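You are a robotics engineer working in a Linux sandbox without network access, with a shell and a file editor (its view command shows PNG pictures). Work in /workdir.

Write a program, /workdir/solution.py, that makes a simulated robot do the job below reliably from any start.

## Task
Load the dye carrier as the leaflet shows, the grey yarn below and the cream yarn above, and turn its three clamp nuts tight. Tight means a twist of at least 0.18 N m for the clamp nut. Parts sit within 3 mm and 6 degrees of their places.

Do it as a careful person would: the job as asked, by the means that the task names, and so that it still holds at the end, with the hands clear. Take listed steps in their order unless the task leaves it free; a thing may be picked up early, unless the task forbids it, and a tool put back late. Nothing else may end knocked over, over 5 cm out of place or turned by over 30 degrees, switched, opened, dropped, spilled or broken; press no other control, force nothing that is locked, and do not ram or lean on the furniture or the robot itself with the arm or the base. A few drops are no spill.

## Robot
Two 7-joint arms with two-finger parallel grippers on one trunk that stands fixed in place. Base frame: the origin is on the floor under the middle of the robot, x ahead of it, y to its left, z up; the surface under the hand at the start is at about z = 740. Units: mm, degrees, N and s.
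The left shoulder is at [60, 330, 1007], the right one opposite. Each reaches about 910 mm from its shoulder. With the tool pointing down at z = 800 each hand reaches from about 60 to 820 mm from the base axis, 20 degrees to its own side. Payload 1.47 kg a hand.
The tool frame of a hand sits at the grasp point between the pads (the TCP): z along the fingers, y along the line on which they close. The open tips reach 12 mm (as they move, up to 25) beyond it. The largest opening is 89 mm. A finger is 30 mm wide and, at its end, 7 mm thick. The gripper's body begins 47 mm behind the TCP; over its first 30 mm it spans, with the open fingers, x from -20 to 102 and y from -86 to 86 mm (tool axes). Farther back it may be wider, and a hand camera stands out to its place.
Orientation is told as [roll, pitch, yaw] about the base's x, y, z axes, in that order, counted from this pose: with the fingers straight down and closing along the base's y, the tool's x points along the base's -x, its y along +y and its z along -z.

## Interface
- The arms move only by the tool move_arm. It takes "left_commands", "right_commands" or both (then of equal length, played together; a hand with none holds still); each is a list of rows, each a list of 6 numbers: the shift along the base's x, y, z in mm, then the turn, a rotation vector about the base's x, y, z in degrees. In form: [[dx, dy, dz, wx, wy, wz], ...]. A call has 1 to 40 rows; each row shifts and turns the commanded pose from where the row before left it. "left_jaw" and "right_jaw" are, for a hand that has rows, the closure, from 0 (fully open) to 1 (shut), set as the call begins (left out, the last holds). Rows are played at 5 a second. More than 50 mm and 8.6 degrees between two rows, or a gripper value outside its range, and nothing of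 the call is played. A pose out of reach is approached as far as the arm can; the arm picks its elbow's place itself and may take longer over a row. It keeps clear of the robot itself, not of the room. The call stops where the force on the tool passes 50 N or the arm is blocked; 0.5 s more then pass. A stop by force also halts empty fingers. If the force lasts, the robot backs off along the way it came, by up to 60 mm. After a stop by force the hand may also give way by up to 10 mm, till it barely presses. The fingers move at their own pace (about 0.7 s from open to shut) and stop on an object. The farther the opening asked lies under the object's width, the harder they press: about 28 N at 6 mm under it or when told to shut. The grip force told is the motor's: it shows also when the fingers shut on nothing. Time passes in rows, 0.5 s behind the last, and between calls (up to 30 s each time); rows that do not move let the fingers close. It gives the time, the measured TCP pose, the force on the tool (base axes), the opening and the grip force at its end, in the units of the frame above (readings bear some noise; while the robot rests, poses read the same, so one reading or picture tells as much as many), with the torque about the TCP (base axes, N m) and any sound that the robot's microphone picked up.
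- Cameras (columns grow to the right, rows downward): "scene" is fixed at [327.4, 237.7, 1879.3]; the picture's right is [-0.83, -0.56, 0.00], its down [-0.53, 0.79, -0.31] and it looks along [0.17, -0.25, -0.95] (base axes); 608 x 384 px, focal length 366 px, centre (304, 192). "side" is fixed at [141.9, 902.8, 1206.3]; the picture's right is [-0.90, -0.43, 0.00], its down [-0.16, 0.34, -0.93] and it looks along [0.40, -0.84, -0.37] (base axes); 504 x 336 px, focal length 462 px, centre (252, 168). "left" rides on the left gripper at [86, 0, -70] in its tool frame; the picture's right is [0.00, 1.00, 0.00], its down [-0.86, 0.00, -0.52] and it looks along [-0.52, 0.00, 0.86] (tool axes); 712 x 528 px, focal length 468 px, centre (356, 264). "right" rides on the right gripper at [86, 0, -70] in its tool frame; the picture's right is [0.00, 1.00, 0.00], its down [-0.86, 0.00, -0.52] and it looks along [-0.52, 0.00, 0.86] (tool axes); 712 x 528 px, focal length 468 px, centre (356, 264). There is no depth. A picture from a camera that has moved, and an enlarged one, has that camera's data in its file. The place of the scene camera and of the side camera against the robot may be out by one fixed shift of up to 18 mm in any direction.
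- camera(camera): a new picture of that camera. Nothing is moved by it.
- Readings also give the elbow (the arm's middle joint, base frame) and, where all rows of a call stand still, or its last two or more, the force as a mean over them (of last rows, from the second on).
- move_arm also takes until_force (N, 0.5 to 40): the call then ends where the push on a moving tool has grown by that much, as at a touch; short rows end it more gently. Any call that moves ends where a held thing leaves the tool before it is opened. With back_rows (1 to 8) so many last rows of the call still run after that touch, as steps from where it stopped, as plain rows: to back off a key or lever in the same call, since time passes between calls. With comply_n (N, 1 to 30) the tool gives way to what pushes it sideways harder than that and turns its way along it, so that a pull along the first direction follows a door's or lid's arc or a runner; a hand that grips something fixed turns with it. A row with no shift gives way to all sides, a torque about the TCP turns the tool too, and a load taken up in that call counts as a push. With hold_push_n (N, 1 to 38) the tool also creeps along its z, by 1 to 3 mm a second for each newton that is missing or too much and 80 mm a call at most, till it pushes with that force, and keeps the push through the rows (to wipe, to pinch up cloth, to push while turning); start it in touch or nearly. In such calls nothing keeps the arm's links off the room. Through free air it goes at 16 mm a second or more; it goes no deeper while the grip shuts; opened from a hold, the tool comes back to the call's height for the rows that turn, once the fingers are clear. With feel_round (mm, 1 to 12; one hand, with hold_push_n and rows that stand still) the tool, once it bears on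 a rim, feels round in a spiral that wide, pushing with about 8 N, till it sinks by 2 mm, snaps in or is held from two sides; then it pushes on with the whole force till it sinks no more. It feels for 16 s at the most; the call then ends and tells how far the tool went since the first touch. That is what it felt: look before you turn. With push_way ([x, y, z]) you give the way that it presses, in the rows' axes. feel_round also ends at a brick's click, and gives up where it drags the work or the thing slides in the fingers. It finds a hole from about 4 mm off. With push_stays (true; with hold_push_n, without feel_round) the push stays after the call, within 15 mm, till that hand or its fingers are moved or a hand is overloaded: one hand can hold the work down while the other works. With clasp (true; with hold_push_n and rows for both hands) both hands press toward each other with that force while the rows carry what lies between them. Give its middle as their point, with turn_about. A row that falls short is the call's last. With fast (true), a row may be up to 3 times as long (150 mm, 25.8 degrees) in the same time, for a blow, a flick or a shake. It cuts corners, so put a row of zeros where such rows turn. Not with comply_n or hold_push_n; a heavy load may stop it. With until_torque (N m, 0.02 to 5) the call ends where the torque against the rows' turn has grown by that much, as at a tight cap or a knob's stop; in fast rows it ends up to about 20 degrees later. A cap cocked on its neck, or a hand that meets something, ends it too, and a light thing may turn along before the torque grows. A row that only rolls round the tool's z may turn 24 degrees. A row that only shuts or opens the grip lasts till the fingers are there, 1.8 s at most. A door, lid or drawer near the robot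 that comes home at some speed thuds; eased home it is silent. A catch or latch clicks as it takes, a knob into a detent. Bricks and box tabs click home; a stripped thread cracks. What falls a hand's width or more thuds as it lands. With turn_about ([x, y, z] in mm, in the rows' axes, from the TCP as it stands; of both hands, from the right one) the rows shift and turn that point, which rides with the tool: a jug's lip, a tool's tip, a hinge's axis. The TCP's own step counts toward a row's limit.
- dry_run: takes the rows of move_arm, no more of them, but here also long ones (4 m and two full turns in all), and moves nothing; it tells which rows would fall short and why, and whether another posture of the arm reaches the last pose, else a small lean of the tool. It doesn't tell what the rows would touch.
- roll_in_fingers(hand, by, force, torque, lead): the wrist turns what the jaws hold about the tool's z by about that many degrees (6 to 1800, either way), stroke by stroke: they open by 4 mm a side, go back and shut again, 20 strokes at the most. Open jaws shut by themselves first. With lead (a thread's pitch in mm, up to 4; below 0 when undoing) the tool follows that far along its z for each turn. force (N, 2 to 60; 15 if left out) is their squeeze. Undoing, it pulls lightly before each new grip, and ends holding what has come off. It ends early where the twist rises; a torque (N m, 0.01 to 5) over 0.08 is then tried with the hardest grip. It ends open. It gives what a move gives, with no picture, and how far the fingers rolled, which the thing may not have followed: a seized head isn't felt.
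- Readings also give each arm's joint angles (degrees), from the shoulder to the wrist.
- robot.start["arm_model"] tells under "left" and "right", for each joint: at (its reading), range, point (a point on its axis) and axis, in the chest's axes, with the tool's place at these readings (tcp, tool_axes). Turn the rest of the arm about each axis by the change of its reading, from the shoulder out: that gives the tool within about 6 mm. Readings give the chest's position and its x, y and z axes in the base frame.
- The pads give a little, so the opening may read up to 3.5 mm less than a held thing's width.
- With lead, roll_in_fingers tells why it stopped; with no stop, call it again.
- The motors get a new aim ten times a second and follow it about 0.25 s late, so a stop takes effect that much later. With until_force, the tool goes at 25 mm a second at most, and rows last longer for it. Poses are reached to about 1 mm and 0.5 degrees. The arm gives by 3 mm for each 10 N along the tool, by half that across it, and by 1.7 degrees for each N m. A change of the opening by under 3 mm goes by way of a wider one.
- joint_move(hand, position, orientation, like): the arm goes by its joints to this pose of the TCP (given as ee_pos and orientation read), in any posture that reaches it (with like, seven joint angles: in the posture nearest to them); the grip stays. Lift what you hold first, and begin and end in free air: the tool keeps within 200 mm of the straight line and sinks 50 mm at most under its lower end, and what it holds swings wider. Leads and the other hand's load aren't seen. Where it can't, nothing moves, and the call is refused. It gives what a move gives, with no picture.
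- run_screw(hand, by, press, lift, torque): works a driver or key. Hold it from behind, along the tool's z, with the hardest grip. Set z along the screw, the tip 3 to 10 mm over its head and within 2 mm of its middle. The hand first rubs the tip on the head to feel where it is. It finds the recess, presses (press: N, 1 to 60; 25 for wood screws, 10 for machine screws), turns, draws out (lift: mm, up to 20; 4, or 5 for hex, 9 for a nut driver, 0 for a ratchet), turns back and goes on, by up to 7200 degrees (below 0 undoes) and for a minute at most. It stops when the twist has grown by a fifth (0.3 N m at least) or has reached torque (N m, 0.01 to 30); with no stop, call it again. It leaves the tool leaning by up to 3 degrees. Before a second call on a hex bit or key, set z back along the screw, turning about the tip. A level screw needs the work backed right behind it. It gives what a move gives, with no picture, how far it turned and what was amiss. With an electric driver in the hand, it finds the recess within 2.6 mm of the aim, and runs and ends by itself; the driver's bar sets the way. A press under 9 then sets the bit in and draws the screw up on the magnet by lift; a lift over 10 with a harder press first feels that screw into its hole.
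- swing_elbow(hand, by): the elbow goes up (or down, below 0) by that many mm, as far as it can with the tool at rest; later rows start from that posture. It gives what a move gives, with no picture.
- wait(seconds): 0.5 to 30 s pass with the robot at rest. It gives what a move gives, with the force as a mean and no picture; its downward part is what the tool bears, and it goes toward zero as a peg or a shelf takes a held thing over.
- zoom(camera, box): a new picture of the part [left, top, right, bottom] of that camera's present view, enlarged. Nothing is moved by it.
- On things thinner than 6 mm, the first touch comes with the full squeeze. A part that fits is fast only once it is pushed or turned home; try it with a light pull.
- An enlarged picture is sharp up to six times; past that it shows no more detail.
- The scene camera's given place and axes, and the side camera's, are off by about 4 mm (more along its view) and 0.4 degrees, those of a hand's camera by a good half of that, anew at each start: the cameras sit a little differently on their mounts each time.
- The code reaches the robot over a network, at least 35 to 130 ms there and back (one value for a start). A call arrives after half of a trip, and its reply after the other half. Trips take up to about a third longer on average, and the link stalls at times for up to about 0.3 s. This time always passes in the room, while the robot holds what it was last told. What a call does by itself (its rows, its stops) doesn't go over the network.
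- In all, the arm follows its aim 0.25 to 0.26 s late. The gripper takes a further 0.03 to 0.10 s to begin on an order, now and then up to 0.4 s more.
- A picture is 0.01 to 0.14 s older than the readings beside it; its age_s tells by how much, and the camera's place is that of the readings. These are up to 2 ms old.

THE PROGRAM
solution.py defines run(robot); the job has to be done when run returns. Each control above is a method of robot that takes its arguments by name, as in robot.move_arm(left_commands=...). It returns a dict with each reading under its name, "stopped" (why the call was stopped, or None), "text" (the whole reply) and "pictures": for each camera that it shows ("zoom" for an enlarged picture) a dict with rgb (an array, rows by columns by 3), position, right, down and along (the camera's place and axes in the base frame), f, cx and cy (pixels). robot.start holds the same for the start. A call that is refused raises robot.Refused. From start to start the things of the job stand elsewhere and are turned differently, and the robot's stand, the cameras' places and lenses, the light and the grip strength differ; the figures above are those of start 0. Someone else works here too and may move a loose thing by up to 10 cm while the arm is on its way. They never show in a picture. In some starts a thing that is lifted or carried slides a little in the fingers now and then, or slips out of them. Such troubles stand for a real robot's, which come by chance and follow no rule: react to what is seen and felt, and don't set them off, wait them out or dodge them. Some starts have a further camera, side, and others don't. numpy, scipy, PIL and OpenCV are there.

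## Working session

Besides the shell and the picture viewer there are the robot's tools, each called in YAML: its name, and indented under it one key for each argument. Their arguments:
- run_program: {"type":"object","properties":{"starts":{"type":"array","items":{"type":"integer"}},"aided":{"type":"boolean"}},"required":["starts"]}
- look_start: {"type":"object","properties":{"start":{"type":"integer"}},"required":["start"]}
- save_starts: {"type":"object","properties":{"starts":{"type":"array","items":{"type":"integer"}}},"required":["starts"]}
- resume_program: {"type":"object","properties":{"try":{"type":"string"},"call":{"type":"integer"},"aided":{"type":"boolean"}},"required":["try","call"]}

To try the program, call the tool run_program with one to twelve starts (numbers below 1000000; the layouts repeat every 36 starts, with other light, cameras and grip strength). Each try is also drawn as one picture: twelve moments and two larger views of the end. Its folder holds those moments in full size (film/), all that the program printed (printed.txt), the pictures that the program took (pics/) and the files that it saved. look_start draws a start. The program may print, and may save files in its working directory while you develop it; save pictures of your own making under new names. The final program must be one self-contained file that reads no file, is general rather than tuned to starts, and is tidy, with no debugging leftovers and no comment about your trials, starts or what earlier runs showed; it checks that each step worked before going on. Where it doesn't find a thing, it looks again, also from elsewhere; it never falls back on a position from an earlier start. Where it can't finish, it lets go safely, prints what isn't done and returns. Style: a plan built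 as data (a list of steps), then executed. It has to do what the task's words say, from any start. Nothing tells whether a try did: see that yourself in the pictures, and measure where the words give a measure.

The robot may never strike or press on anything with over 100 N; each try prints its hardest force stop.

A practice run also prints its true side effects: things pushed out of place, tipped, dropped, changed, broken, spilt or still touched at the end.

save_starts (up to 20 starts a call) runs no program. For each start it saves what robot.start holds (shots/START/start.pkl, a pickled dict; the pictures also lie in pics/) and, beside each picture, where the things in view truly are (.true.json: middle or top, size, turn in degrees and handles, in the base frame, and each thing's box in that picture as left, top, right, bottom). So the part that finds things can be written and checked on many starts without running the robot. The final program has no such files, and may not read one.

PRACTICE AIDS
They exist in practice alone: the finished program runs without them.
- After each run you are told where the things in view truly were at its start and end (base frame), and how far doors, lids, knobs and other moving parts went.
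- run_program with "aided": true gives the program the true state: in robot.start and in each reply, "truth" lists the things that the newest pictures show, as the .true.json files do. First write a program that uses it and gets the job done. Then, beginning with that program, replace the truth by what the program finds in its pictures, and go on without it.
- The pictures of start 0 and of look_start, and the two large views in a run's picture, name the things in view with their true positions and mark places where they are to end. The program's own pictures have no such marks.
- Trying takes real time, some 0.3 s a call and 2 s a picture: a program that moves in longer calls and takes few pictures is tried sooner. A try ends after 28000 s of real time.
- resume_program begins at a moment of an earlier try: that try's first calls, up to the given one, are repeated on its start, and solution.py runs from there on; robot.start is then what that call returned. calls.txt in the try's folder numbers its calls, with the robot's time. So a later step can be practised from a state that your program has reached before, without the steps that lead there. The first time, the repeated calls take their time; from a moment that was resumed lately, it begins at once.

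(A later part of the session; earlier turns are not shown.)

run_program:
  starts: [3,5,6,7,8,9,10,11,12,13,14,17]

```text
start 3: the program ran to its end; ended at 1390 s after 610 calls; force stops 0; side effects: none; picture: runs/018_start3/film.png
truly, at the start (base frame, mm): dye carrier middle [506.0, 55.0, 809.0], turned 140.0 degrees; grey yarn package middle [584.0, 302.0, 770.0], turned -167.0 degrees; grey yarn package middle [484.0, 479.0, 761.0], turned 29.0 degrees; grey yarn package middle [659.0, 443.0, 761.0], turned 153.0 degrees; cream yarn package middle [415.0, 266.0, 770.0], turned 153.0 degrees; cream yarn package middle [324.0, 224.0, 766.0], turned -14.0 degrees; cream yarn package middle [750.0, 288.0, 761.0], turned -44.0 degrees; steel seat middle [311.0, -119.0, 746.0], turned -36.0 degrees; red spacer middle [551.0, -175.0, 750.0], turned -110.0 degrees; steel seat middle [317.0, -376.0, 746.0], turned 76.0 degrees; red spacer middle [554.0, -274.0, 753.0], turned 67.0 degrees; steel seat middle [423.0, -487.0, 746.0], turned -66.0 degrees; red spacer middle [384.0, -137.0, 744.0], turned -5.0 degrees; clamp nut middle [412.0, -399.0, 759.0], turned 11.0 degrees; clamp nut middle [351.0, -245.0, 757.0], turned -64.0 degrees; clamp nut middle [630.0, -390.0, 759.0], turned -102.0 degrees
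truly, at the end (base frame, mm): dye carrier middle [506.0, 55.0, 809.0], turned 140.0 degrees; grey yarn package middle [440.0, 109.0, 798.0], turned 164.0 degrees; grey yarn package middle [571.0, 1.0, 798.0], turned -24.0 degrees; grey yarn package middle [505.0, 54.0, 798.0], turned 111.0 degrees; cream yarn package middle [440.0, 110.0, 849.0], turned 135.0 degrees; cream yarn package middle [571.0, 1.0, 849.0], turned -56.0 degrees; cream yarn package middle [505.0, 55.0, 849.0], turned -75.0 degrees; steel seat middle [441.0, 109.0, 770.0], turned -3.0 degrees; red spacer middle [506.0, 55.0, 823.0], turned -78.0 degrees; steel seat middle [506.0, 55.0, 770.0], turned -120.0 degrees; red spacer middle [570.0, 1.0, 823.0], turned 85.0 degrees; red spacer middle [441.0, 110.0, 823.0], turned 25.0 degrees; clamp nut middle [506.0, 55.0, 880.0], turned -101.0 degrees; clamp nut middle [441.0, 110.0, 880.0], turned 175.0 degrees; clamp nut middle [571.0, 0.0, 880.0], turned 123.0 degrees; carrier parts board middle [502.0, -312.0, 744.0], turned -88.0 degrees
Done.

start 5: the program ran to its end; ended at 396 s after 196 calls; force stops 0; side effects: none; picture: runs/018_start5/film.png
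truly, at the start (base frame, mm): dye carrier middle [610.0, -7.0, 809.0], turned 10.0 degrees; grey yarn package middle [634.0, 119.0, 761.0], turned 3.0 degrees; grey yarn package middle [391.0, 266.0, 765.0], turned -153.0 degrees; grey yarn package middle [610.0, 413.0, 761.0], turned -160.0 degrees; cream yarn package middle [629.0, 256.0, 770.0], turned 179.0 degrees; cream yarn package middle [514.0, 119.0, 761.0], turned 12.0 degrees; cream yarn package middle [725.0, 151.0, 761.0], turned 6.0 degrees; steel seat middle [423.0, 81.0, 746.0], turned -84.0 degrees; red spacer middle [732.0, -241.0, 744.0], turned -102.0 degrees; steel seat middle [606.0, -159.0, 746.0], turned -30.0 degrees; red spacer middle [469.0, -569.0, 744.0], turned 78.0 degrees; steel seat middle [378.0, -398.0, 746.0], turned 21.0 degrees; red spacer middle [464.0, -337.0, 753.0], turned 94.0 degrees; clamp nut middle [583.0, -243.0, 755.0], turned 67.0 degrees; clamp nut middle [416.0, -204.0, 750.0], turned -48.0 degrees; clamp nut middle [694.0, -485.0, 757.0], turned -18.0 degrees
truly, at the end (base frame, mm): dye carrier middle [610.0, -7.0, 809.0], turned 10.0 degrees; grey yarn package middle [634.0, 119.0, 761.0], turned 3.0 degrees; grey yarn package middle [391.0, 266.0, 765.0], turned -153.0 degrees; grey yarn package middle [610.0, 413.0, 761.0], turned -160.0 degrees; cream yarn package middle [629.0, 256.0, 770.0], turned 179.0 degrees; cream yarn package middle [514.0, 119.0, 761.0], turned 12.0 degrees; cream yarn package middle [725.0, 151.0, 761.0], turned 6.0 degrees; steel seat middle [610.0, -7.0, 770.0], turned -106.0 degrees; red spacer middle [732.0, -241.0, 744.0], turned -102.0 degrees; steel seat middle [526.0, -22.0, 770.0], turned -5.0 degrees; red spacer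 middle [469.0, -569.0, 744.0], turned 78.0 degrees; steel seat middle [378.0, -398.0, 746.0], turned 21.0 degrees; red spacer middle [464.0, -337.0, 753.0], turned 94.0 degrees; clamp nut middle [583.0, -243.0, 755.0], turned 67.0 degrees; clamp nut middle [416.0, -204.0, 750.0], turned -48.0 degrees; clamp nut middle [695.0, -485.0, 757.0], turned -19.0 degrees
Trouble with "put a steel seat on spindle 3": a steel seat is not where it was
Trouble with "put a steel seat on spindle 3": the fingers met something beside a steel seat
Trouble with "put a steel seat on spindle 3": the fingers met something beside a steel seat
Trouble with "put a steel seat on spindle 3": the fingers met something beside a steel seat
Trouble with "put a steel seat on spindle 3": the fingers met something beside a steel seat
Trouble with "put a steel seat on spindle 3": the fingers met something beside a steel seat
Trouble with "put a steel seat on spindle 3": the fingers met something beside a steel seat
Trouble with "put a steel seat on spindle 3": the fingers met something beside a steel seat
Trouble with "put a steel seat on spindle 3": the fingers met something beside a steel seat
Not done: put a steel seat on spindle 3; put a grey yarn package on spindle 1; put a grey yarn package on spindle 2; put a grey yarn package on spindle 3; put a red spacer on spindle 1; put a red spacer on spindle 2; put a red spacer on spindle 3; put a cream yarn package on spindle 1; put a cream yarn package on spindle 2; put a cream yarn package on spindle 3; put a clamp nut on spindle 1; turn the nut on spindle 1 tight; put a clamp nut on spindle 2; turn the nut on spindle 2 tight; put a clamp nut on spindle 3; turn the nut on spindle 3 tight

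start 6: the program ran to its end; ended at 1307 s after 574 calls; force stops 0; side effects: none; picture: runs/018_start6/film.png
truly, at the start (base frame, mm): dye carrier middle [551.0, -10.0, 809.0], turned 178.0 degrees; grey yarn package middle [467.0, 124.0, 761.0], turned -121.0 degrees; grey yarn package middle [447.0, 293.0, 766.0], turned 122.0 degrees; grey yarn package middle [659.0, 123.0, 761.0], turned 109.0 degrees; cream yarn package middle [818.0, 297.0, 761.0], turned 4.0 degrees; cream yarn package middle [757.0, 64.0, 761.0], turned 76.0 degrees; cream yarn package middle [539.0, 538.0, 761.0], turned 25.0 degrees; steel seat middle [707.0, -456.0, 746.0], turned -105.0 degrees; red spacer middle [771.0, -292.0, 744.0], turned -106.0 degrees; steel seat middle [553.0, -194.0, 755.0], turned -180.0 degrees; red spacer middle [817.0, -391.0, 744.0], turned -17.0 degrees; steel seat middle [516.0, -107.0, 746.0], turned -21.0 degrees; red spacer middle [448.0, -237.0, 752.0], turned 64.0 degrees; clamp nut middle [718.0, -99.0, 750.0], turned 156.0 degrees; clamp nut middle [591.0, -460.0, 750.0], turned -91.0 degrees; clamp nut middle [680.0, -223.0, 759.0], turned -69.0 degrees
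truly, at the end (base frame, mm): dye carrier middle [551.0, -11.0, 809.0], turned 178.0 degrees; grey yarn package middle [637.0, -13.0, 798.0], turned -137.0 degrees; grey yarn package middle [467.0, -9.0, 798.0], turned 90.0 degrees; grey yarn package middle [552.0, -11.0, 798.0], turned 105.0 degrees; cream yarn package middle [636.0, -13.0, 849.0], turned -26.0 degrees; cream yarn package middle [552.0, -10.0, 849.0], turned 70.0 degrees; cream yarn package middle [467.0, -9.0, 849.0], turned -44.0 degrees; steel seat middle [636.0, -13.0, 770.0], turned -46.0 degrees; red spacer middle [552.0, -11.0, 823.0], turned -75.0 degrees; steel seat middle [552.0, -11.0, 770.0], turned -157.0 degrees; red spacer middle [636.0, -13.0, 823.0], turned 13.0 degrees; steel seat middle [466.0, -9.0, 770.0], turned -12.0 degrees; red spacer middle [466.0, -8.0, 823.0], turned 125.0 degrees; clamp nut middle [636.0, -13.0, 880.0], turned -6.0 degrees; clamp nut middle [551.0, -11.0, 880.0], turned 173.0 degrees; clamp nut middle [466.0, -8.0, 880.0], turned 161.0 degrees
Done.

start 7: the program ran to its end; ended at 381 s after 168 calls; force stops 0; side effects: none; picture: runs/018_start7/film.png
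truly, at the start (base frame, mm): dye carrier middle [686.0, 107.0, 809.0], turned -59.0 degrees; grey yarn package middle [836.0, 452.0, 761.0], turned 100.0 degrees; grey yarn package middle [461.0, -38.0, 761.0], turned -3.0 degrees; grey yarn package middle [660.0, 407.0, 770.0], turned -119.0 degrees; cream yarn package middle [413.0, 222.0, 761.0], turned 111.0 degrees; cream yarn package middle [503.0, 199.0, 761.0], turned 66.0 degrees; cream yarn package middle [486.0, 108.0, 761.0], turned -82.0 degrees; steel seat middle [435.0, -206.0, 746.0], turned 81.0 degrees; red spacer middle [621.0, -351.0, 753.0], turned -109.0 degrees; steel seat middle [703.0, -352.0, 755.0], turned -113.0 degrees; red spacer middle [544.0, -257.0, 753.0], turned 16.0 degrees; steel seat middle [460.0, -370.0, 755.0], turned 29.0 degrees; red spacer middle [544.0, -451.0, 744.0], turned 87.0 degrees; clamp nut middle [591.0, -176.0, 759.0], turned 158.0 degrees; clamp nut middle [580.0, -93.0, 750.0], turned -42.0 degrees; clamp nut middle [819.0, -283.0, 750.0], turned -96.0 degrees
truly, at the end (base frame, mm): dye carrier middle [686.0, 107.0, 809.0], turned -59.0 degrees; grey yarn package middle [836.0, 452.0, 761.0], turned 100.0 degrees; grey yarn package middle [461.0, -38.0, 761.0], turned -3.0 degrees; grey yarn package middle [660.0, 407.0, 770.0], turned -119.0 degrees; cream yarn package middle [413.0, 222.0, 761.0], turned 111.0 degrees; cream yarn package middle [503.0, 199.0, 761.0], turned 66.0 degrees; cream yarn package middle [486.0, 108.0, 761.0], turned -82.0 degrees; steel seat middle [435.0, -206.0, 746.0], turned 81.0 degrees; red spacer middle [621.0, -351.0, 753.0], turned -109.0 degrees; steel seat middle [730.0, 34.0, 770.0], turned -78.0 degrees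; red spacer middle [544.0, -257.0, 753.0], turned 16.0 degrees; steel seat middle [460.0, -370.0, 755.0], turned 29.0 degrees; red spacer middle [544.0, -451.0, 744.0], turned 87.0 degrees; clamp nut middle [591.0, -176.0, 759.0], turned 158.0 degrees; clamp nut middle [580.0, -93.0, 750.0], turned -42.0 degrees; clamp nut middle [819.0, -283.0, 750.0], turned -96.0 degrees
Trouble with "put a steel seat on spindle 2": the fingers met something beside a steel seat
Trouble with "put a steel seat on spindle 2": the fingers met something beside a steel seat
Trouble with "put a steel seat on spindle 2": the fingers met something beside a steel seat
Trouble with "put a steel seat on spindle 2": the fingers met something beside a steel seat
Trouble with "put a steel seat on spindle 2": the fingers met something beside a steel seat
Trouble with "put a steel seat on spindle 2": the fingers met something beside a steel seat
Trouble with "put a steel seat on spindle 2": the fingers met something beside a steel seat
Trouble with "put a steel seat on spindle 2": the fingers met something beside a steel seat
Trouble with "put a steel seat on spindle 2": the fingers met something beside a steel seat
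Not done: put a steel seat on spindle 2; put a steel seat on spindle 3; put a grey yarn package on spindle 1; put a grey yarn package on spindle 2; put a grey yarn package on spindle 3; put a red spacer on spindle 1; put a red spacer on spindle 2; put a red spacer on spindle 3; put a cream yarn package on spindle 1; put a cream yarn package on spindle 2; put a cream yarn package on spindle 3; put a clamp nut on spindle 1; turn the nut on spindle 1 tight; put a clamp nut on spindle 2; turn the nut on spindle 2 tight; put a clamp nut on spindle 3; turn the nut on spindle 3 tight

start 8: the program ran to its end; ended at 1334 s after 617 calls; force stops 0; side effects: none; picture: runs/018_start8/film.png
truly, at the start (base frame, mm): dye carrier middle [506.0, 135.0, 809.0], turned -168.0 degrees; grey yarn package middle [607.0, 451.0, 770.0], turned 85.0 degrees; grey yarn package middle [611.0, 558.0, 761.0], turned 12.0 degrees; grey yarn package middle [447.0, 490.0, 770.0], turned 109.0 degrees; cream yarn package middle [711.0, 204.0, 761.0], turned -101.0 degrees; cream yarn package middle [411.0, 277.0, 766.0], turned -94.0 degrees; cream yarn package middle [753.0, 425.0, 761.0], turned 24.0 degrees; steel seat middle [698.0, -108.0, 752.0], turned -21.0 degrees; red spacer middle [425.0, -431.0, 744.0], turned 74.0 degrees; steel seat middle [542.0, -54.0, 746.0], turned 139.0 degrees; red spacer middle [396.0, -108.0, 751.0], turned -78.0 degrees; steel seat middle [796.0, -350.0, 746.0], turned -117.0 degrees; red spacer middle [412.0, 7.0, 744.0], turned -14.0 degrees; clamp nut middle [551.0, -345.0, 759.0], turned 127.0 degrees; clamp nut middle [632.0, -1.0, 750.0], turned -9.0 degrees; clamp nut middle [814.0, -254.0, 750.0], turned 123.0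 degrees
truly, at the end (base frame, mm): dye carrier middle [506.0, 136.0, 809.0], turned -167.0 degrees; grey yarn package middle [423.0, 117.0, 798.0], turned 45.0 degrees; grey yarn package middle [505.0, 136.0, 798.0], turned -42.0 degrees; grey yarn package middle [589.0, 154.0, 798.0], turned 71.0 degrees; cream yarn package middle [588.0, 154.0, 849.0], turned -79.0 degrees; cream yarn package middle [505.0, 135.0, 849.0], turned -108.0 degrees; cream yarn package middle [423.0, 117.0, 849.0], turned -16.0 degrees; steel seat middle [506.0, 135.0, 770.0], turned 19.0 degrees; red spacer middle [505.0, 135.0, 823.0], turned 144.0 degrees; steel seat middle [589.0, 154.0, 770.0], turned 168.0 degrees; red spacer middle [422.0, 117.0, 823.0], turned -57.0 degrees; steel seat middle [423.0, 117.0, 770.0], turned -69.0 degrees; red spacer middle [589.0, 154.0, 823.0], turned 20.0 degrees; clamp nut middle [506.0, 136.0, 880.0], turned 6.0 degrees; clamp nut middle [589.0, 154.0, 880.0], turned -154.0 degrees; clamp nut middle [423.0, 117.0, 880.0], turned 11.0 degrees
Trouble with "put a red spacer on spindle 2": the fingers did not close on the red spacer
Done.

start 9: the program ran to its end; ended at 456 s after 181 calls; force stops 0; side effects: none; picture: runs/018_start9/film.png
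truly, at the start (base frame, mm): dye carrier middle [599.0, 71.0, 809.0], turned 37.0 degrees; grey yarn package middle [670.0, 528.0, 761.0], turned 89.0 degrees; grey yarn package middle [430.0, 499.0, 761.0], turned 146.0 degrees; grey yarn package middle [575.0, 455.0, 770.0], turned 124.0 degrees; cream yarn package middle [809.0, 329.0, 761.0], turned -101.0 degrees; cream yarn package middle [411.0, 200.0, 761.0], turned 127.0 degrees; cream yarn package middle [406.0, 69.0, 761.0], turned 3.0 degrees; steel seat middle [519.0, -251.0, 755.0], turned 175.0 degrees; red spacer middle [555.0, -465.0, 744.0], turned 67.0 degrees; steel seat middle [475.0, -101.0, 746.0], turned 107.0 degrees; red spacer middle [433.0, -391.0, 753.0], turned -71.0 degrees; steel seat middle [748.0, -340.0, 746.0], turned -105.0 degrees; red spacer middle [646.0, -470.0, 744.0], turned -147.0 degrees; clamp nut middle [405.0, -37.0, 750.0], turned 124.0 degrees; clamp nut middle [593.0, -125.0, 750.0], turned 133.0 degrees; clamp nut middle [584.0, -343.0, 759.0], turned -35.0 degrees
truly, at the end (base frame, mm): dye carrier middle [599.0, 71.0, 809.0], turned 37.0 degrees; grey yarn package middle [670.0, 528.0, 761.0], turned 89.0 degrees; grey yarn package middle [430.0, 499.0, 761.0], turned 146.0 degrees; grey yarn package middle [575.0, 455.0, 770.0], turned 124.0 degrees; cream yarn package middle [809.0, 329.0, 761.0], turned -101.0 degrees; cream yarn package middle [411.0, 200.0, 761.0], turned 127.0 degrees; cream yarn package middle [406.0, 69.0, 761.0], turned 3.0 degrees; steel seat middle [519.0, -251.0, 755.0], turned 175.0 degrees; red spacer middle [555.0, -465.0, 744.0], turned 67.0 degrees; steel seat middle [475.0, -101.0, 746.0], turned 107.0 degrees;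 red spacer middle [433.0, -391.0, 753.0], turned -71.0 degrees; steel seat middle [531.0, 20.0, 770.0], turned -85.0 degrees; red spacer middle [646.0, -470.0, 744.0], turned -147.0 degrees; clamp nut middle [405.0, -37.0, 750.0], turned 124.0 degrees; clamp nut middle [593.0, -125.0, 750.0], turned 133.0 degrees; clamp nut middle [584.0, -343.0, 759.0], turned -35.0 degrees
Trouble with "put a steel seat on spindle 1": a steel seat is not where it was
Trouble with "put a steel seat on spindle 1": a steel seat is not where it was
Trouble with "put a steel seat on spindle 2": a steel seat is not where it was
Trouble with "put a steel seat on spindle 2": a steel seat is not where it was
Trouble with "put a steel seat on spindle 2": a steel seat is not where it was
Trouble with "put a steel seat on spindle 2": a steel seat is not where it was
Trouble with "put a steel seat on spindle 2": a steel seat is not where it was
Trouble with "put a steel seat on spindle 2": a steel seat is not where it was
Trouble with "put a steel seat on spindle 2": a steel seat is not where it was
Trouble with "put a steel seat on spindle 2": a steel seat is not where it was
Trouble with "put a steel seat on spindle 2": a steel seat is not where it was
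Not done: put a steel seat on spindle 2; put a steel seat on spindle 3; put a grey yarn package on spindle 1; put a grey yarn package on spindle 2; put a grey yarn package on spindle 3; put a red spacer on spindle 1; put a red spacer on spindle 2; put a red spacer on spindle 3; put a cream yarn package on spindle 1; put a cream yarn package on spindle 2; put a cream yarn package on spindle 3; put a clamp nut on spindle 1; turn the nut on spindle 1 tight; put a clamp nut on spindle 2; turn the nut on spindle 2 tight; put a clamp nut on spindle 3; turn the nut on spindle 3 tight

start 10: the program ran to its end; ended at 968 s after 479 calls; force stops 0; side effects: none; picture: runs/018_start10/film.png
truly, at the start (base frame, mm): dye carrier middle [581.0, 72.0, 809.0], turned 80.0 degrees; grey yarn package middle [750.0, 333.0, 766.0], turned 103.0 degrees; grey yarn package middle [466.0, 107.0, 761.0], turned 21.0 degrees; grey yarn package middle [718.0, 170.0, 761.0], turned 177.0 degrees; cream yarn package middle [607.0, 351.0, 770.0], turned -35.0 degrees; cream yarn package middle [764.0, 497.0, 766.0], turned 95.0 degrees; cream yarn package middle [504.0, 567.0, 767.0], turned -138.0 degrees; steel seat middle [435.0, 231.0, 746.0], turned 13.0 degrees; red spacer middle [810.0, -252.0, 744.0], turned -155.0 degrees; steel seat middle [496.0, -143.0, 755.0], turned 146.0 degrees; red spacer middle [499.0, -237.0, 753.0], turned -52.0 degrees; steel seat middle [713.0, -4.0, 746.0], turned -97.0 degrees; red spacer middle [702.0, -440.0, 744.0], turned 92.0 degrees; clamp nut middle [777.0, 26.0, 750.0], turned 59.0 degrees; clamp nut middle [498.0, -392.0, 750.0], turned -33.0 degrees; clamp nut middle [598.0, -288.0, 759.0], turned -96.0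 degrees
truly, at the end (base frame, mm): dye carrier middle [581.0, 72.0, 809.0], turned 80.0 degrees; grey yarn package middle [596.0, 156.0, 798.0], turned 60.0 degrees; grey yarn package middle [565.0, -11.0, 798.0], turned 7.0 degrees; grey yarn package middle [580.0, 72.0, 798.0], turned 163.0 degrees; cream yarn package middle [566.0, -12.0, 849.0], turned -70.0 degrees; cream yarn package middle [596.0, 156.0, 849.0], turned 68.0 degrees; cream yarn package middle [581.0, 72.0, 849.0], turned 157.0 degrees; steel seat middle [596.0, 156.0, 770.0], turned 14.0 degrees; red spacer middle [596.0, 156.0, 823.0], turned -112.0 degrees; steel seat middle [581.0, 72.0, 770.0], turned 162.0 degrees; red spacer middle [581.0, 72.0, 823.0], turned -19.0 degrees; steel seat middle [565.0, -11.0, 770.0], turned -90.0 degrees; red spacer middle [566.0, -12.0, 823.0], turned 165.0 degrees; clamp nut middle [777.0, 26.0, 750.0], turned 59.0 degrees; clamp nut middle [565.0, -11.0, 880.0], turned -148.0 degrees; clamp nut middle [598.0, -288.0, 759.0], turned -96.0 degrees
Trouble with "put a clamp nut on spindle 1": a clamp nut is not where it was
Trouble with "put a clamp nut on spindle 2": a clamp nut is not where it was
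Trouble with "put a clamp nut on spindle 2": a clamp nut is not where it was
Trouble with "put a clamp nut on spindle 2": a clamp nut is not where it was
Trouble with "put a clamp nut on spindle 2": a clamp nut is not where it was
Trouble with "put a clamp nut on spindle 2": a clamp nut is not where it was
Trouble with "put a clamp nut on spindle 2": a clamp nut is not where it was
Trouble with "put a clamp nut on spindle 2": a clamp nut is not where it was
Trouble with "put a clamp nut on spindle 2": a clamp nut is not where it was
Trouble with "put a clamp nut on spindle 2": a clamp nut is not where it was
Not done: put a clamp nut on spindle 2; turn the nut on spindle 2 tight; put a clamp nut on spindle 3; turn the nut on spindle 3 tight

start 11: the program ran to its end; ended at 1308 s after 600 calls; force stops 0; side effects: none; picture: runs/018_start11/film.png
truly, at the start (base frame, mm): dye carrier middle [450.0, 174.0, 809.0], turned 174.0 degrees; grey yarn package middle [527.0, 547.0, 770.0], turned -94.0 degrees; grey yarn package middle [350.0, 402.0, 768.0], turned 171.0 degrees; grey yarn package middle [373.0, 618.0, 761.0], turned -105.0 degrees; cream yarn package middle [354.0, 279.0, 761.0], turned -167.0 degrees; cream yarn package middle [657.0, 258.0, 761.0], turned 6.0 degrees; cream yarn package middle [737.0, 466.0, 761.0], turned -26.0 degrees; steel seat middle [599.0, 67.0, 746.0], turned 41.0 degrees; red spacer middle [636.0, 151.0, 744.0], turned 96.0 degrees; steel seat middle [557.0, -73.0, 755.0], turned 93.0 degrees; red spacer middle [537.0, -185.0, 753.0], turned -84.0 degrees; steel seat middle [559.0, -297.0, 755.0], turned -104.0 degrees; red spacer middle [376.0, -266.0, 753.0], turned -114.0 degrees; clamp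 nut middle [487.0, -369.0, 750.0], turned 106.0 degrees; clamp nut middle [467.0, 45.0, 750.0], turned -83.0 degrees; clamp nut middle [685.0, -238.0, 750.0], turned 53.0 degrees
truly, at the end (base frame, mm): dye carrier middle [450.0, 174.0, 809.0], turned 173.0 degrees; grey yarn package middle [534.0, 164.0, 798.0], turned -133.0 degrees; grey yarn package middle [449.0, 173.0, 798.0], turned -19.0 degrees; grey yarn package middle [366.0, 183.0, 798.0], turned -172.0 degrees; cream yarn package middle [365.0, 184.0, 849.0], turned -166.0 degrees; cream yarn package middle [450.0, 173.0, 849.0], turned 2.0 degrees; cream yarn package middle [534.0, 164.0, 849.0], turned -53.0 degrees; steel seat middle [450.0, 173.0, 770.0], turned 57.0 degrees; red spacer middle [450.0, 174.0, 823.0], turned 91.0 degrees; steel seat middle [534.0, 164.0, 770.0], turned 116.0 degrees; red spacer middle [366.0, 183.0, 823.0], turned -36.0 degrees; steel seat middle [366.0, 184.0, 770.0], turned -53.0 degrees; red spacer middle [534.0, 164.0, 823.0], turned 15.0 degrees; clamp nut middle [450.0, 174.0, 880.0], turned -8.0 degrees; clamp nut middle [365.0, 183.0, 880.0], turned 123.0 degrees; clamp nut middle [534.0, 164.0, 880.0], turned -100.0 degrees
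Trouble with "put a grey yarn package on spindle 3": a grey yarn package is not where it was
Trouble with "turn the nut on spindle 1 tight": the right hand was stopped: stopped in row 19 (right hand): the arm was blocked (forearm o
Trouble with "turn the nut on spindle 2 tight": the right hand was stopped: stopped in row 19 (right hand): the arm was blocked (forearm o
Done.

start 12: the program ran to its end; ended at 1300 s after 605 calls; force stops 0; side effects: none; picture: runs/018_start12/film.png
truly, at the start (base frame, mm): dye carrier middle [502.0, 38.0, 809.0], turned -89.0 degrees; grey yarn package middle [661.0, 493.0, 761.0], turned 17.0 degrees; grey yarn package middle [452.0, 420.0, 770.0], turned 119.0 degrees; grey yarn package middle [683.0, 347.0, 761.0], turned -18.0 degrees; cream yarn package middle [333.0, 362.0, 767.0], turned -168.0 degrees; cream yarn package middle [356.0, 275.0, 770.0], turned -79.0 degrees; cream yarn package middle [615.0, 214.0, 766.0], turned 102.0 degrees; steel seat middle [612.0, -54.0, 746.0], turned 166.0 degrees; red spacer middle [602.0, 60.0, 744.0], turned 82.0 degrees; steel seat middle [639.0, -171.0, 755.0], turned 158.0 degrees; red spacer middle [360.0, -464.0, 744.0], turned 148.0 degrees; steel seat middle [425.0, -228.0, 755.0], turned 154.0 degrees; red spacer middle [357.0, -306.0, 753.0], turned -86.0 degrees; clamp nut middle [412.0, -20.0, 750.0], turned -114.0 degrees; clamp nut middle [538.0, -188.0, 759.0], turned -22.0 degrees; clamp nut middle [684.0, -411.0, 750.0], turned 79.0 degrees
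truly, at the end (base frame, mm): dye carrier middle [501.0, 38.0, 809.0], turned -89.0 degrees; grey yarn package middle [501.0, 38.0, 798.0], turned -26.0 degrees; grey yarn package middle [502.0, -46.0, 798.0], turned 61.0 degrees; grey yarn package middle [499.0, 123.0, 798.0], turned -47.0 degrees; cream yarn package middle [499.0, 123.0, 849.0], turned 119.0 degrees; cream yarn package middle [502.0, -47.0, 849.0], turned -109.0 degrees; cream yarn package middle [501.0, 38.0, 849.0], turned 83.0 degrees; steel seat middle [501.0, 38.0, 770.0], turned 174.0 degrees; red spacer middle [503.0, -47.0, 823.0], turned 76.0 degrees; steel seat middle [503.0, -47.0, 770.0], turned 165.0 degrees; red spacer middle [499.0, 123.0, 823.0], turned -144.0 degrees; steel seat middle [499.0, 123.0, 770.0], turned -162.0 degrees; red spacer middle [501.0, 38.0, 823.0], turned -66.0 degrees; clamp nut middle [500.0, 123.0, 880.0], turned -160.0 degrees; clamp nut middle [503.0, -47.0, 880.0], turned -165.0 degrees; clamp nut middle [501.0, 38.0, 880.0], turned -35.0 degrees
Trouble with "put a red spacer on spindle 2": the left hand did not get to its place
Done.

start 13: the program ran to its end; ended at 1209 s after 600 calls; force stops 0; side effects: none; picture: runs/018_start13/film.png
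truly, at the start (base frame, mm): dye carrier middle [631.0, -70.0, 809.0], turned -46.0 degrees; grey yarn package middle [586.0, 112.0, 761.0], turned -120.0 degrees; grey yarn package middle [434.0, 120.0, 761.0], turned -163.0 degrees; grey yarn package middle [394.0, 406.0, 766.0], turned 134.0 degrees; cream yarn package middle [714.0, 401.0, 768.0], turned 161.0 degrees; cream yarn package middle [523.0, 468.0, 761.0], turned 166.0 degrees; cream yarn package middle [433.0, 6.0, 761.0], turned -122.0 degrees; steel seat middle [386.0, -87.0, 746.0], turned -24.0 degrees; red spacer middle [414.0, -262.0, 753.0], turned 119.0 degrees; steel seat middle [715.0, -248.0, 746.0], turned -76.0 degrees; red spacer middle [792.0, -415.0, 744.0], turned 171.0 degrees; steel seat middle [466.0, -148.0, 746.0], turned -40.0 degrees; red spacer middle [746.0, -334.0, 744.0], turned -9.0 degrees; clamp nut middle [636.0, -361.0, 759.0], turned -176.0 degrees; clamp nut middle [525.0, -358.0, 759.0], turned 123.0 degrees; clamp nut middle [467.0, -437.0, 759.0], turned -111.0 degrees
truly, at the end (base frame, mm): dye carrier middle [631.0, -70.0, 809.0], turned -46.0 degrees; grey yarn package middle [573.0, -9.0, 798.0], turned -126.0 degrees; grey yarn package middle [691.0, -132.0, 798.0], turned 165.0 degrees; grey yarn package middle [632.0, -70.0, 798.0], turned -27.0 degrees; cream yarn package middle [631.0, -70.0, 849.0], turned 119.0 degrees; cream yarn package middle [573.0, -8.0, 849.0], turned 125.0 degrees; cream yarn package middle [690.0, -131.0, 849.0], turned -155.0 degrees; steel seat middle [573.0, -9.0, 770.0], turned -33.0 degrees; red spacer middle [691.0, -131.0, 823.0], turned 121.0 degrees; red spacer middle [573.0, -8.0, 823.0], turned -135.0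 degrees; steel seat middle [691.0, -132.0, 770.0], turned -53.0 degrees; red spacer middle [631.0, -70.0, 823.0], turned 17.0 degrees; clamp nut middle [631.0, -70.0, 880.0], turned 44.0 degrees; clamp nut middle [525.0, -358.0, 759.0], turned 123.0 degrees; clamp nut middle [690.0, -132.0, 880.0], turned 115.0 degrees; carrier parts board middle [525.0, -340.0, 744.0], turned -96.0 degrees
Trouble with "put a clamp nut on spindle 1": a clamp nut is not where it was
Trouble with "put a clamp nut on spindle 3": a clamp nut is not where it was
Trouble with "put a clamp nut on spindle 3": a clamp nut is not where it was
Trouble with "put a clamp nut on spindle 3": a clamp nut is not where it was
Trouble with "put a clamp nut on spindle 3": a clamp nut is not where it was
Trouble with "put a clamp nut on spindle 3": a clamp nut is not where it was
Trouble with "put a clamp nut on spindle 3": a clamp nut is not where it was
Trouble with "put a clamp nut on spindle 3": a clamp nut is not where it was
Trouble with "put a clamp nut on spindle 3": a clamp nut is not where it was
Trouble with "put a clamp nut on spindle 3": a clamp nut is not where it was
Not done: put a clamp nut on spindle 3; turn the nut on spindle 3 tight

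start 14: the program ran to its end; ended at 1275 s after 602 calls; force stops 0; side effects: none; picture: runs/018_start14/film.png
truly, at the start (base frame, mm): dye carrier middle [564.0, -80.0, 809.0], turned -77.0 degrees; grey yarn package middle [577.0, 239.0, 770.0], turned -24.0 degrees; grey yarn package middle [655.0, 125.0, 761.0], turned -6.0 degrees; grey yarn package middle [357.0, 248.0, 770.0], turned -155.0 degrees; cream yarn package middle [385.0, 77.0, 761.0], turned 170.0 degrees; cream yarn package middle [465.0, 174.0, 770.0], turned 106.0 degrees; cream yarn package middle [536.0, 399.0, 761.0], turned -7.0 degrees; steel seat middle [602.0, -362.0, 755.0], turned -1.0 degrees; red spacer middle [441.0, -579.0, 744.0], turned 162.0 degrees; steel seat middle [511.0, -424.0, 755.0], turned 136.0 degrees; red spacer middle [694.0, -570.0, 744.0], turned 98.0 degrees; steel seat middle [634.0, -302.0, 755.0], turned 165.0 degrees; red spacer middle [325.0, -464.0, 744.0], turned 24.0 degrees; clamp nut middle [514.0, -553.0, 750.0], turned 85.0 degrees; clamp nut middle [512.0, -268.0, 759.0], turned 45.0 degrees; clamp nut middle [435.0, -271.0, 759.0], turned -22.0 degrees
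truly, at the end (base frame, mm): dye carrier middle [563.0, -80.0, 809.0], turned -77.0 degrees; grey yarn package middle [563.0, -80.0, 798.0], turned -59.0 degrees; grey yarn package middle [545.0, 2.0, 798.0], turned -1.0 degrees; grey yarn package middle [583.0, -164.0, 798.0], turned 155.0 degrees; cream yarn package middle [583.0, -163.0, 849.0], turned 134.0 degrees; cream yarn package middle [564.0, -80.0, 849.0], turned 87.0 degrees; cream yarn package middle [544.0, 3.0, 849.0], turned -49.0 degrees; steel seat middle [564.0, -81.0, 770.0], turned 34.0 degrees; red spacer middle [564.0, -80.0, 823.0], turned -144.0 degrees; steel seat middle [545.0, 2.0, 770.0], turned 167.0 degrees; red spacer middle [545.0, 3.0, 823.0], turned 161.0 degrees; steel seat middle [583.0, -163.0, 770.0], turned 164.0 degrees; red spacer middle [583.0, -163.0, 823.0], turned -152.0 degrees; clamp nut middle [563.0, -80.0, 880.0], turned -31.0 degrees; clamp nut middle [544.0, 3.0, 880.0], turned -89.0 degrees; clamp nut middle [583.0, -163.0, 880.0], turned 174.0 degrees
Trouble with "put a clamp nut on spindle 3": the clamp nut has slid in the fingers
Done.

start 17: the program ran to its end; ended at 362 s after 168 calls; force stops 0; side effects: none; picture: runs/018_start17/film.png
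truly, at the start (base frame, mm): dye carrier middle [596.0, 129.0, 809.0], turned -95.0 degrees; grey yarn package middle [639.0, 402.0, 770.0], turned -175.0 degrees; grey yarn package middle [433.0, 551.0, 761.0], turned -179.0 degrees; grey yarn package middle [383.0, 278.0, 766.0], turned -133.0 degrees; cream yarn package middle [537.0, 367.0, 770.0], turned 4.0 degrees; cream yarn package middle [712.0, 119.0, 761.0], turned -83.0 degrees; cream yarn package middle [481.0, 191.0, 761.0], turned -134.0 degrees; steel seat middle [536.0, -209.0, 755.0], turned 180.0 degrees; red spacer middle [429.0, 59.0, 744.0], turned -2.0 degrees; steel seat middle [755.0, -146.0, 746.0], turned 78.0 degrees; red spacer middle [707.0, 7.0, 744.0], turned 65.0 degrees; steel seat middle [720.0, -222.0, 746.0], turned -163.0 degrees; red spacer middle [581.0, -297.0, 753.0], turned -117.0 degrees; clamp nut middle [591.0, -67.0, 750.0], turned -107.0 degrees; clamp nut middle [481.0, -10.0, 750.0], turned -85.0 degrees; clamp nut middle [389.0, -117.0, 756.0], turned 104.0 degrees
truly, at the end (base frame, mm): dye carrier middle [596.0, 129.0, 809.0], turned -95.0 degrees; grey yarn package middle [639.0, 402.0, 770.0], turned -175.0 degrees; grey yarn package middle [433.0, 551.0, 761.0], turned -179.0 degrees; grey yarn package middle [383.0, 278.0, 766.0], turned -133.0 degrees; cream yarn package middle [537.0, 367.0, 770.0], turned 4.0 degrees; cream yarn package middle [712.0, 119.0, 761.0], turned -83.0 degrees; cream yarn package middle [481.0, 191.0, 761.0], turned -134.0 degrees; steel seat middle [536.0, -209.0, 755.0], turned 180.0 degrees; red spacer middle [429.0, 59.0, 744.0], turned -2.0 degrees; steel seat middle [596.0, 129.0, 770.0], turned 114.0 degrees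; red spacer middle [707.0, 7.0, 744.0], turned 65.0 degrees; steel seat middle [588.0, 44.0, 770.0], turned -143.0 degrees; red spacer middle [581.0, -297.0, 753.0], turned -117.0 degrees; clamp nut middle [591.0, -67.0, 750.0], turned -107.0 degrees; clamp nut middle [481.0, -10.0, 750.0], turned -85.0 degrees; clamp nut middle [389.0, -117.0, 756.0], turned 104.0 degrees
Trouble with "put a steel seat on spindle 1": the fingers did not close on the steel seat
Trouble with "put a steel seat on spindle 3": a steel seat is not where it was
Trouble with "put a steel seat on spindle 3": a steel seat is not where it was
Trouble with "put a steel seat on spindle 3": a steel seat is not where it was
Trouble with "put a steel seat on spindle 3": a steel seat is not where it was
Trouble with "put a steel seat on spindle 3": a steel seat is not where it was
Trouble with "put a steel seat on spindle 3": a steel seat is not where it was
Trouble with "put a steel seat on spindle 3": a steel seat is not where it was
Trouble with "put a steel seat on spindle 3": a steel seat is not where it was
Trouble with "put a steel seat on spindle 3": a steel seat is not where it was
Not done: put a steel seat on spindle 3; put a grey yarn package on spindle 1; put a grey yarn package on spindle 2; put a grey yarn package on spindle 3; put a red spacer on spindle 1; put a red spacer on spindle 2; put a red spacer on spindle 3; put a cream yarn package on spindle 1; put a cream yarn package on spindle 2; put a cream yarn package on spindle 3; put a clamp nut on spindle 1; turn the nut on spindle 1 tight; put a clamp nut on spindle 2; turn the nut on spindle 2 tight; put a clamp nut on spindle 3; turn the nut on spindle 3 tight
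```

```bash
cd /workdir; cat > tr <<'EOF'
#!/bin/sh
# tr RUN pattern before after [nth]
n=$(grep -n "$2" runs/$1/log.txt | sed -n ${5:-1}p | cut -d: -f1); ./lg $1 "$((n-$3)),$((n+$4))" | sed "s/\['until_force'\]/uf/;s/the force on the tool changed.*/STOP/" | grep -v "_jaw"
EOF
chmod +x tr; for s in 9 10 13 17; do echo == $s; grep -B3 "not where it was" runs/018_start$s/log.txt | grep "confirm\|pick G" | sed 's/  */ /g' | head -7 | cut -c1-130; done; for s in 5 7; do echo == $s; ./tr 018_start$s "met something" 9 0; done; echo; W=420 ./tr 018_start11 "TROUBLE.*blocked" 6 8
```

```text
== 9
 34 117.1 confirm None 0 [0.72]
 46 148.4 confirm None 0 [0.72]
 80 224.8 confirm None 0 [0.71]
 92 252.5 confirm None 0 [0.7]
 104 280.5 confirm None 0 [0.71]
 116 308.5 confirm None 0 [0.74]
 128 337.6 confirm None 0 [0.72]
== 10
 322 642.3 confirm clamp[ 598. -287.44 770. ] 0.84 [0.84]
 324 647.4 confirm None 0 [0.84 0.89]
 408 856.2 confirm clamp[ 598.19 -287.65 770. ] 0.82 [0.82]
 410 861.3 confirm None 0 [0.83 0.9 ]
 416 868.5 confirm clamp[ 597.94 -287.43 770. ] 0.82 [0.82]
 418 873.7 confirm None 0 [0.83 0.91]
 424 880.8 confirm clamp[ 597.97 -287.5 770. ] 0.84 [0.84]
== 13
 342 653.7 confirm None 0 [0.85]
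 514 1075.9 confirm None 0 [0.84]
 524 1091.6 confirm None 0 [0.83]
 534 1107.3 confirm None 0 [0.83]
 544 1122.8 confirm None 0 [0.82]
 554 1138.8 confirm None 0 [0.84]
 564 1154.5 confirm None 0 [0.83]
== 17
 97 236.5 confirm steel[ 535.46 -209.26 762. ] 0.75 [0.75]
 99 241.8 confirm None 0 [0.76 0.76]
 105 250.1 confirm steel[ 535.19 -209.32 762. ] 0.73 [0.73]
 107 255.3 confirm None 0 [0.73 0.78]
 113 263.8 confirm steel[ 535.45 -208.87 762. ] 0.75 [0.75]
 115 269.3 confirm None 0 [0.74 0.78]
 121 278.0 confirm steel[ 535.44 -209.23 762. ] 0.72 [0.78]
== 5
 95 218.1 pick G(10.7 right steel[378.27 -397.66 753.] lean 32 f264)
 96 220.8 joint_move None
 98 229.0 confirm steel[378.42 -397.79 753.] 0.78 [0.78]
 99 234.4 mv r 21 uf [378.4 -390.1 837.6] F [0.4 0.8 -0.7] T [-0.03 0.02 0.02] yaw 84.1 gap 88.9 0.0 
 100 234.4 confirm steel[378.36 -397.76 753.] 0.81 [0.79 0.83]
 102 238.6 mv r 11 uf [378.8 -390.1 785.6] F [-0.3 0.3 0.5] T [0.03 0.02 -0.02] yaw 84.1 gap 49.9 0.0 
 102 238.6 settled [-0.38 -0.15 0.27] [0.1 -0.01 0.1]
 103 240.1 mv r 4 uf [378.8 -389.9 776.] F [-0.9 0. 0.4] T [-0.01 -0.03 -0.03] yaw 84.1 gap 49.9 0.0 STOP
 103 240.1 TROUBLE pick the fingers met something beside a steel seat
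== 7
 54 149.2 search steel seat
 54 149.2 pick G(7.7 left steel[434.88 -205.44 753.] lean 0 f348)
 57 164.5 confirm steel[435.49 -205.89 753.] 0.82 [0.76]
 58 169.7 mv l 21 uf [436.3 -206.8 837.2] F [0.5 0. 0.9] T [-0.04 -0.01 0.] yaw 167.9 gap 88.8 0.0 
 59 169.7 confirm steel[435.35 -205.92 753.] 0.85 [0.85 0.86]
 61 173.9 mv l 12 uf [435.1 -206.2 782.6] F [-0.6 -0.1 0.2] T [0.01 -0.01 0.] yaw 167.9 gap 49.8 0.0 
 61 173.9 settled [-0.25 -0.28 0.19] [0.02 0.1 -0.1]
 62 175.6 mv l 4 uf [435.1 -206.2 771.7] F [0.6 1.2 -0.1] T [0.02 -0.01 -0.02] yaw 168.0 gap 49.8 0.5 STOP
 62 175.6 TROUBLE pick the fingers met something beside a steel seat

 376 767.5 mv r 35 ['until_torque'] [534.1 165.1 905.5] F [0.9 -3.6 -0.4] T [0.06 -0.01 0.01] yaw 86.2 gap 32.2 27.7 
 376 767.5 stroke (279.90 False) [534.8 165.1 908.5]
 379 769.5 on_spindle clamp[534.33 165.23 895.65]
 379 769.5 tighten 0
 380 774.2 mv r 23 [] [453.2 -299.8 1044.6] F [-0.6 0.2 0.5] T [-0.02 -0.02 0.] yaw -174.3 gap 45.1 0.2 the arm was blocked (forearm on something outside); the comm
 380 774.2 TROUBLE tighten the right hand was stopped: stopped in row 19 (right hand): the arm was blocked (forearm on something outside); the commanded pose is now the measured one
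 380 774.2 recover 
 382 775.9 mv r 1 [] [452.5 -300.3 1055.2] F [1. 0.2 0.] T [-0.01 0. -0.02] yaw -174.7 gap 54.8 0.0 
 384 777.0 tighten 0
 385 779.5 joint_move None
 388 788.0 car[450.42 173.84 740.]173.81 [0.79]
 388 788.0 on_spindle clamp[534.62 164.55 896.15][0. -0. 1.]
```

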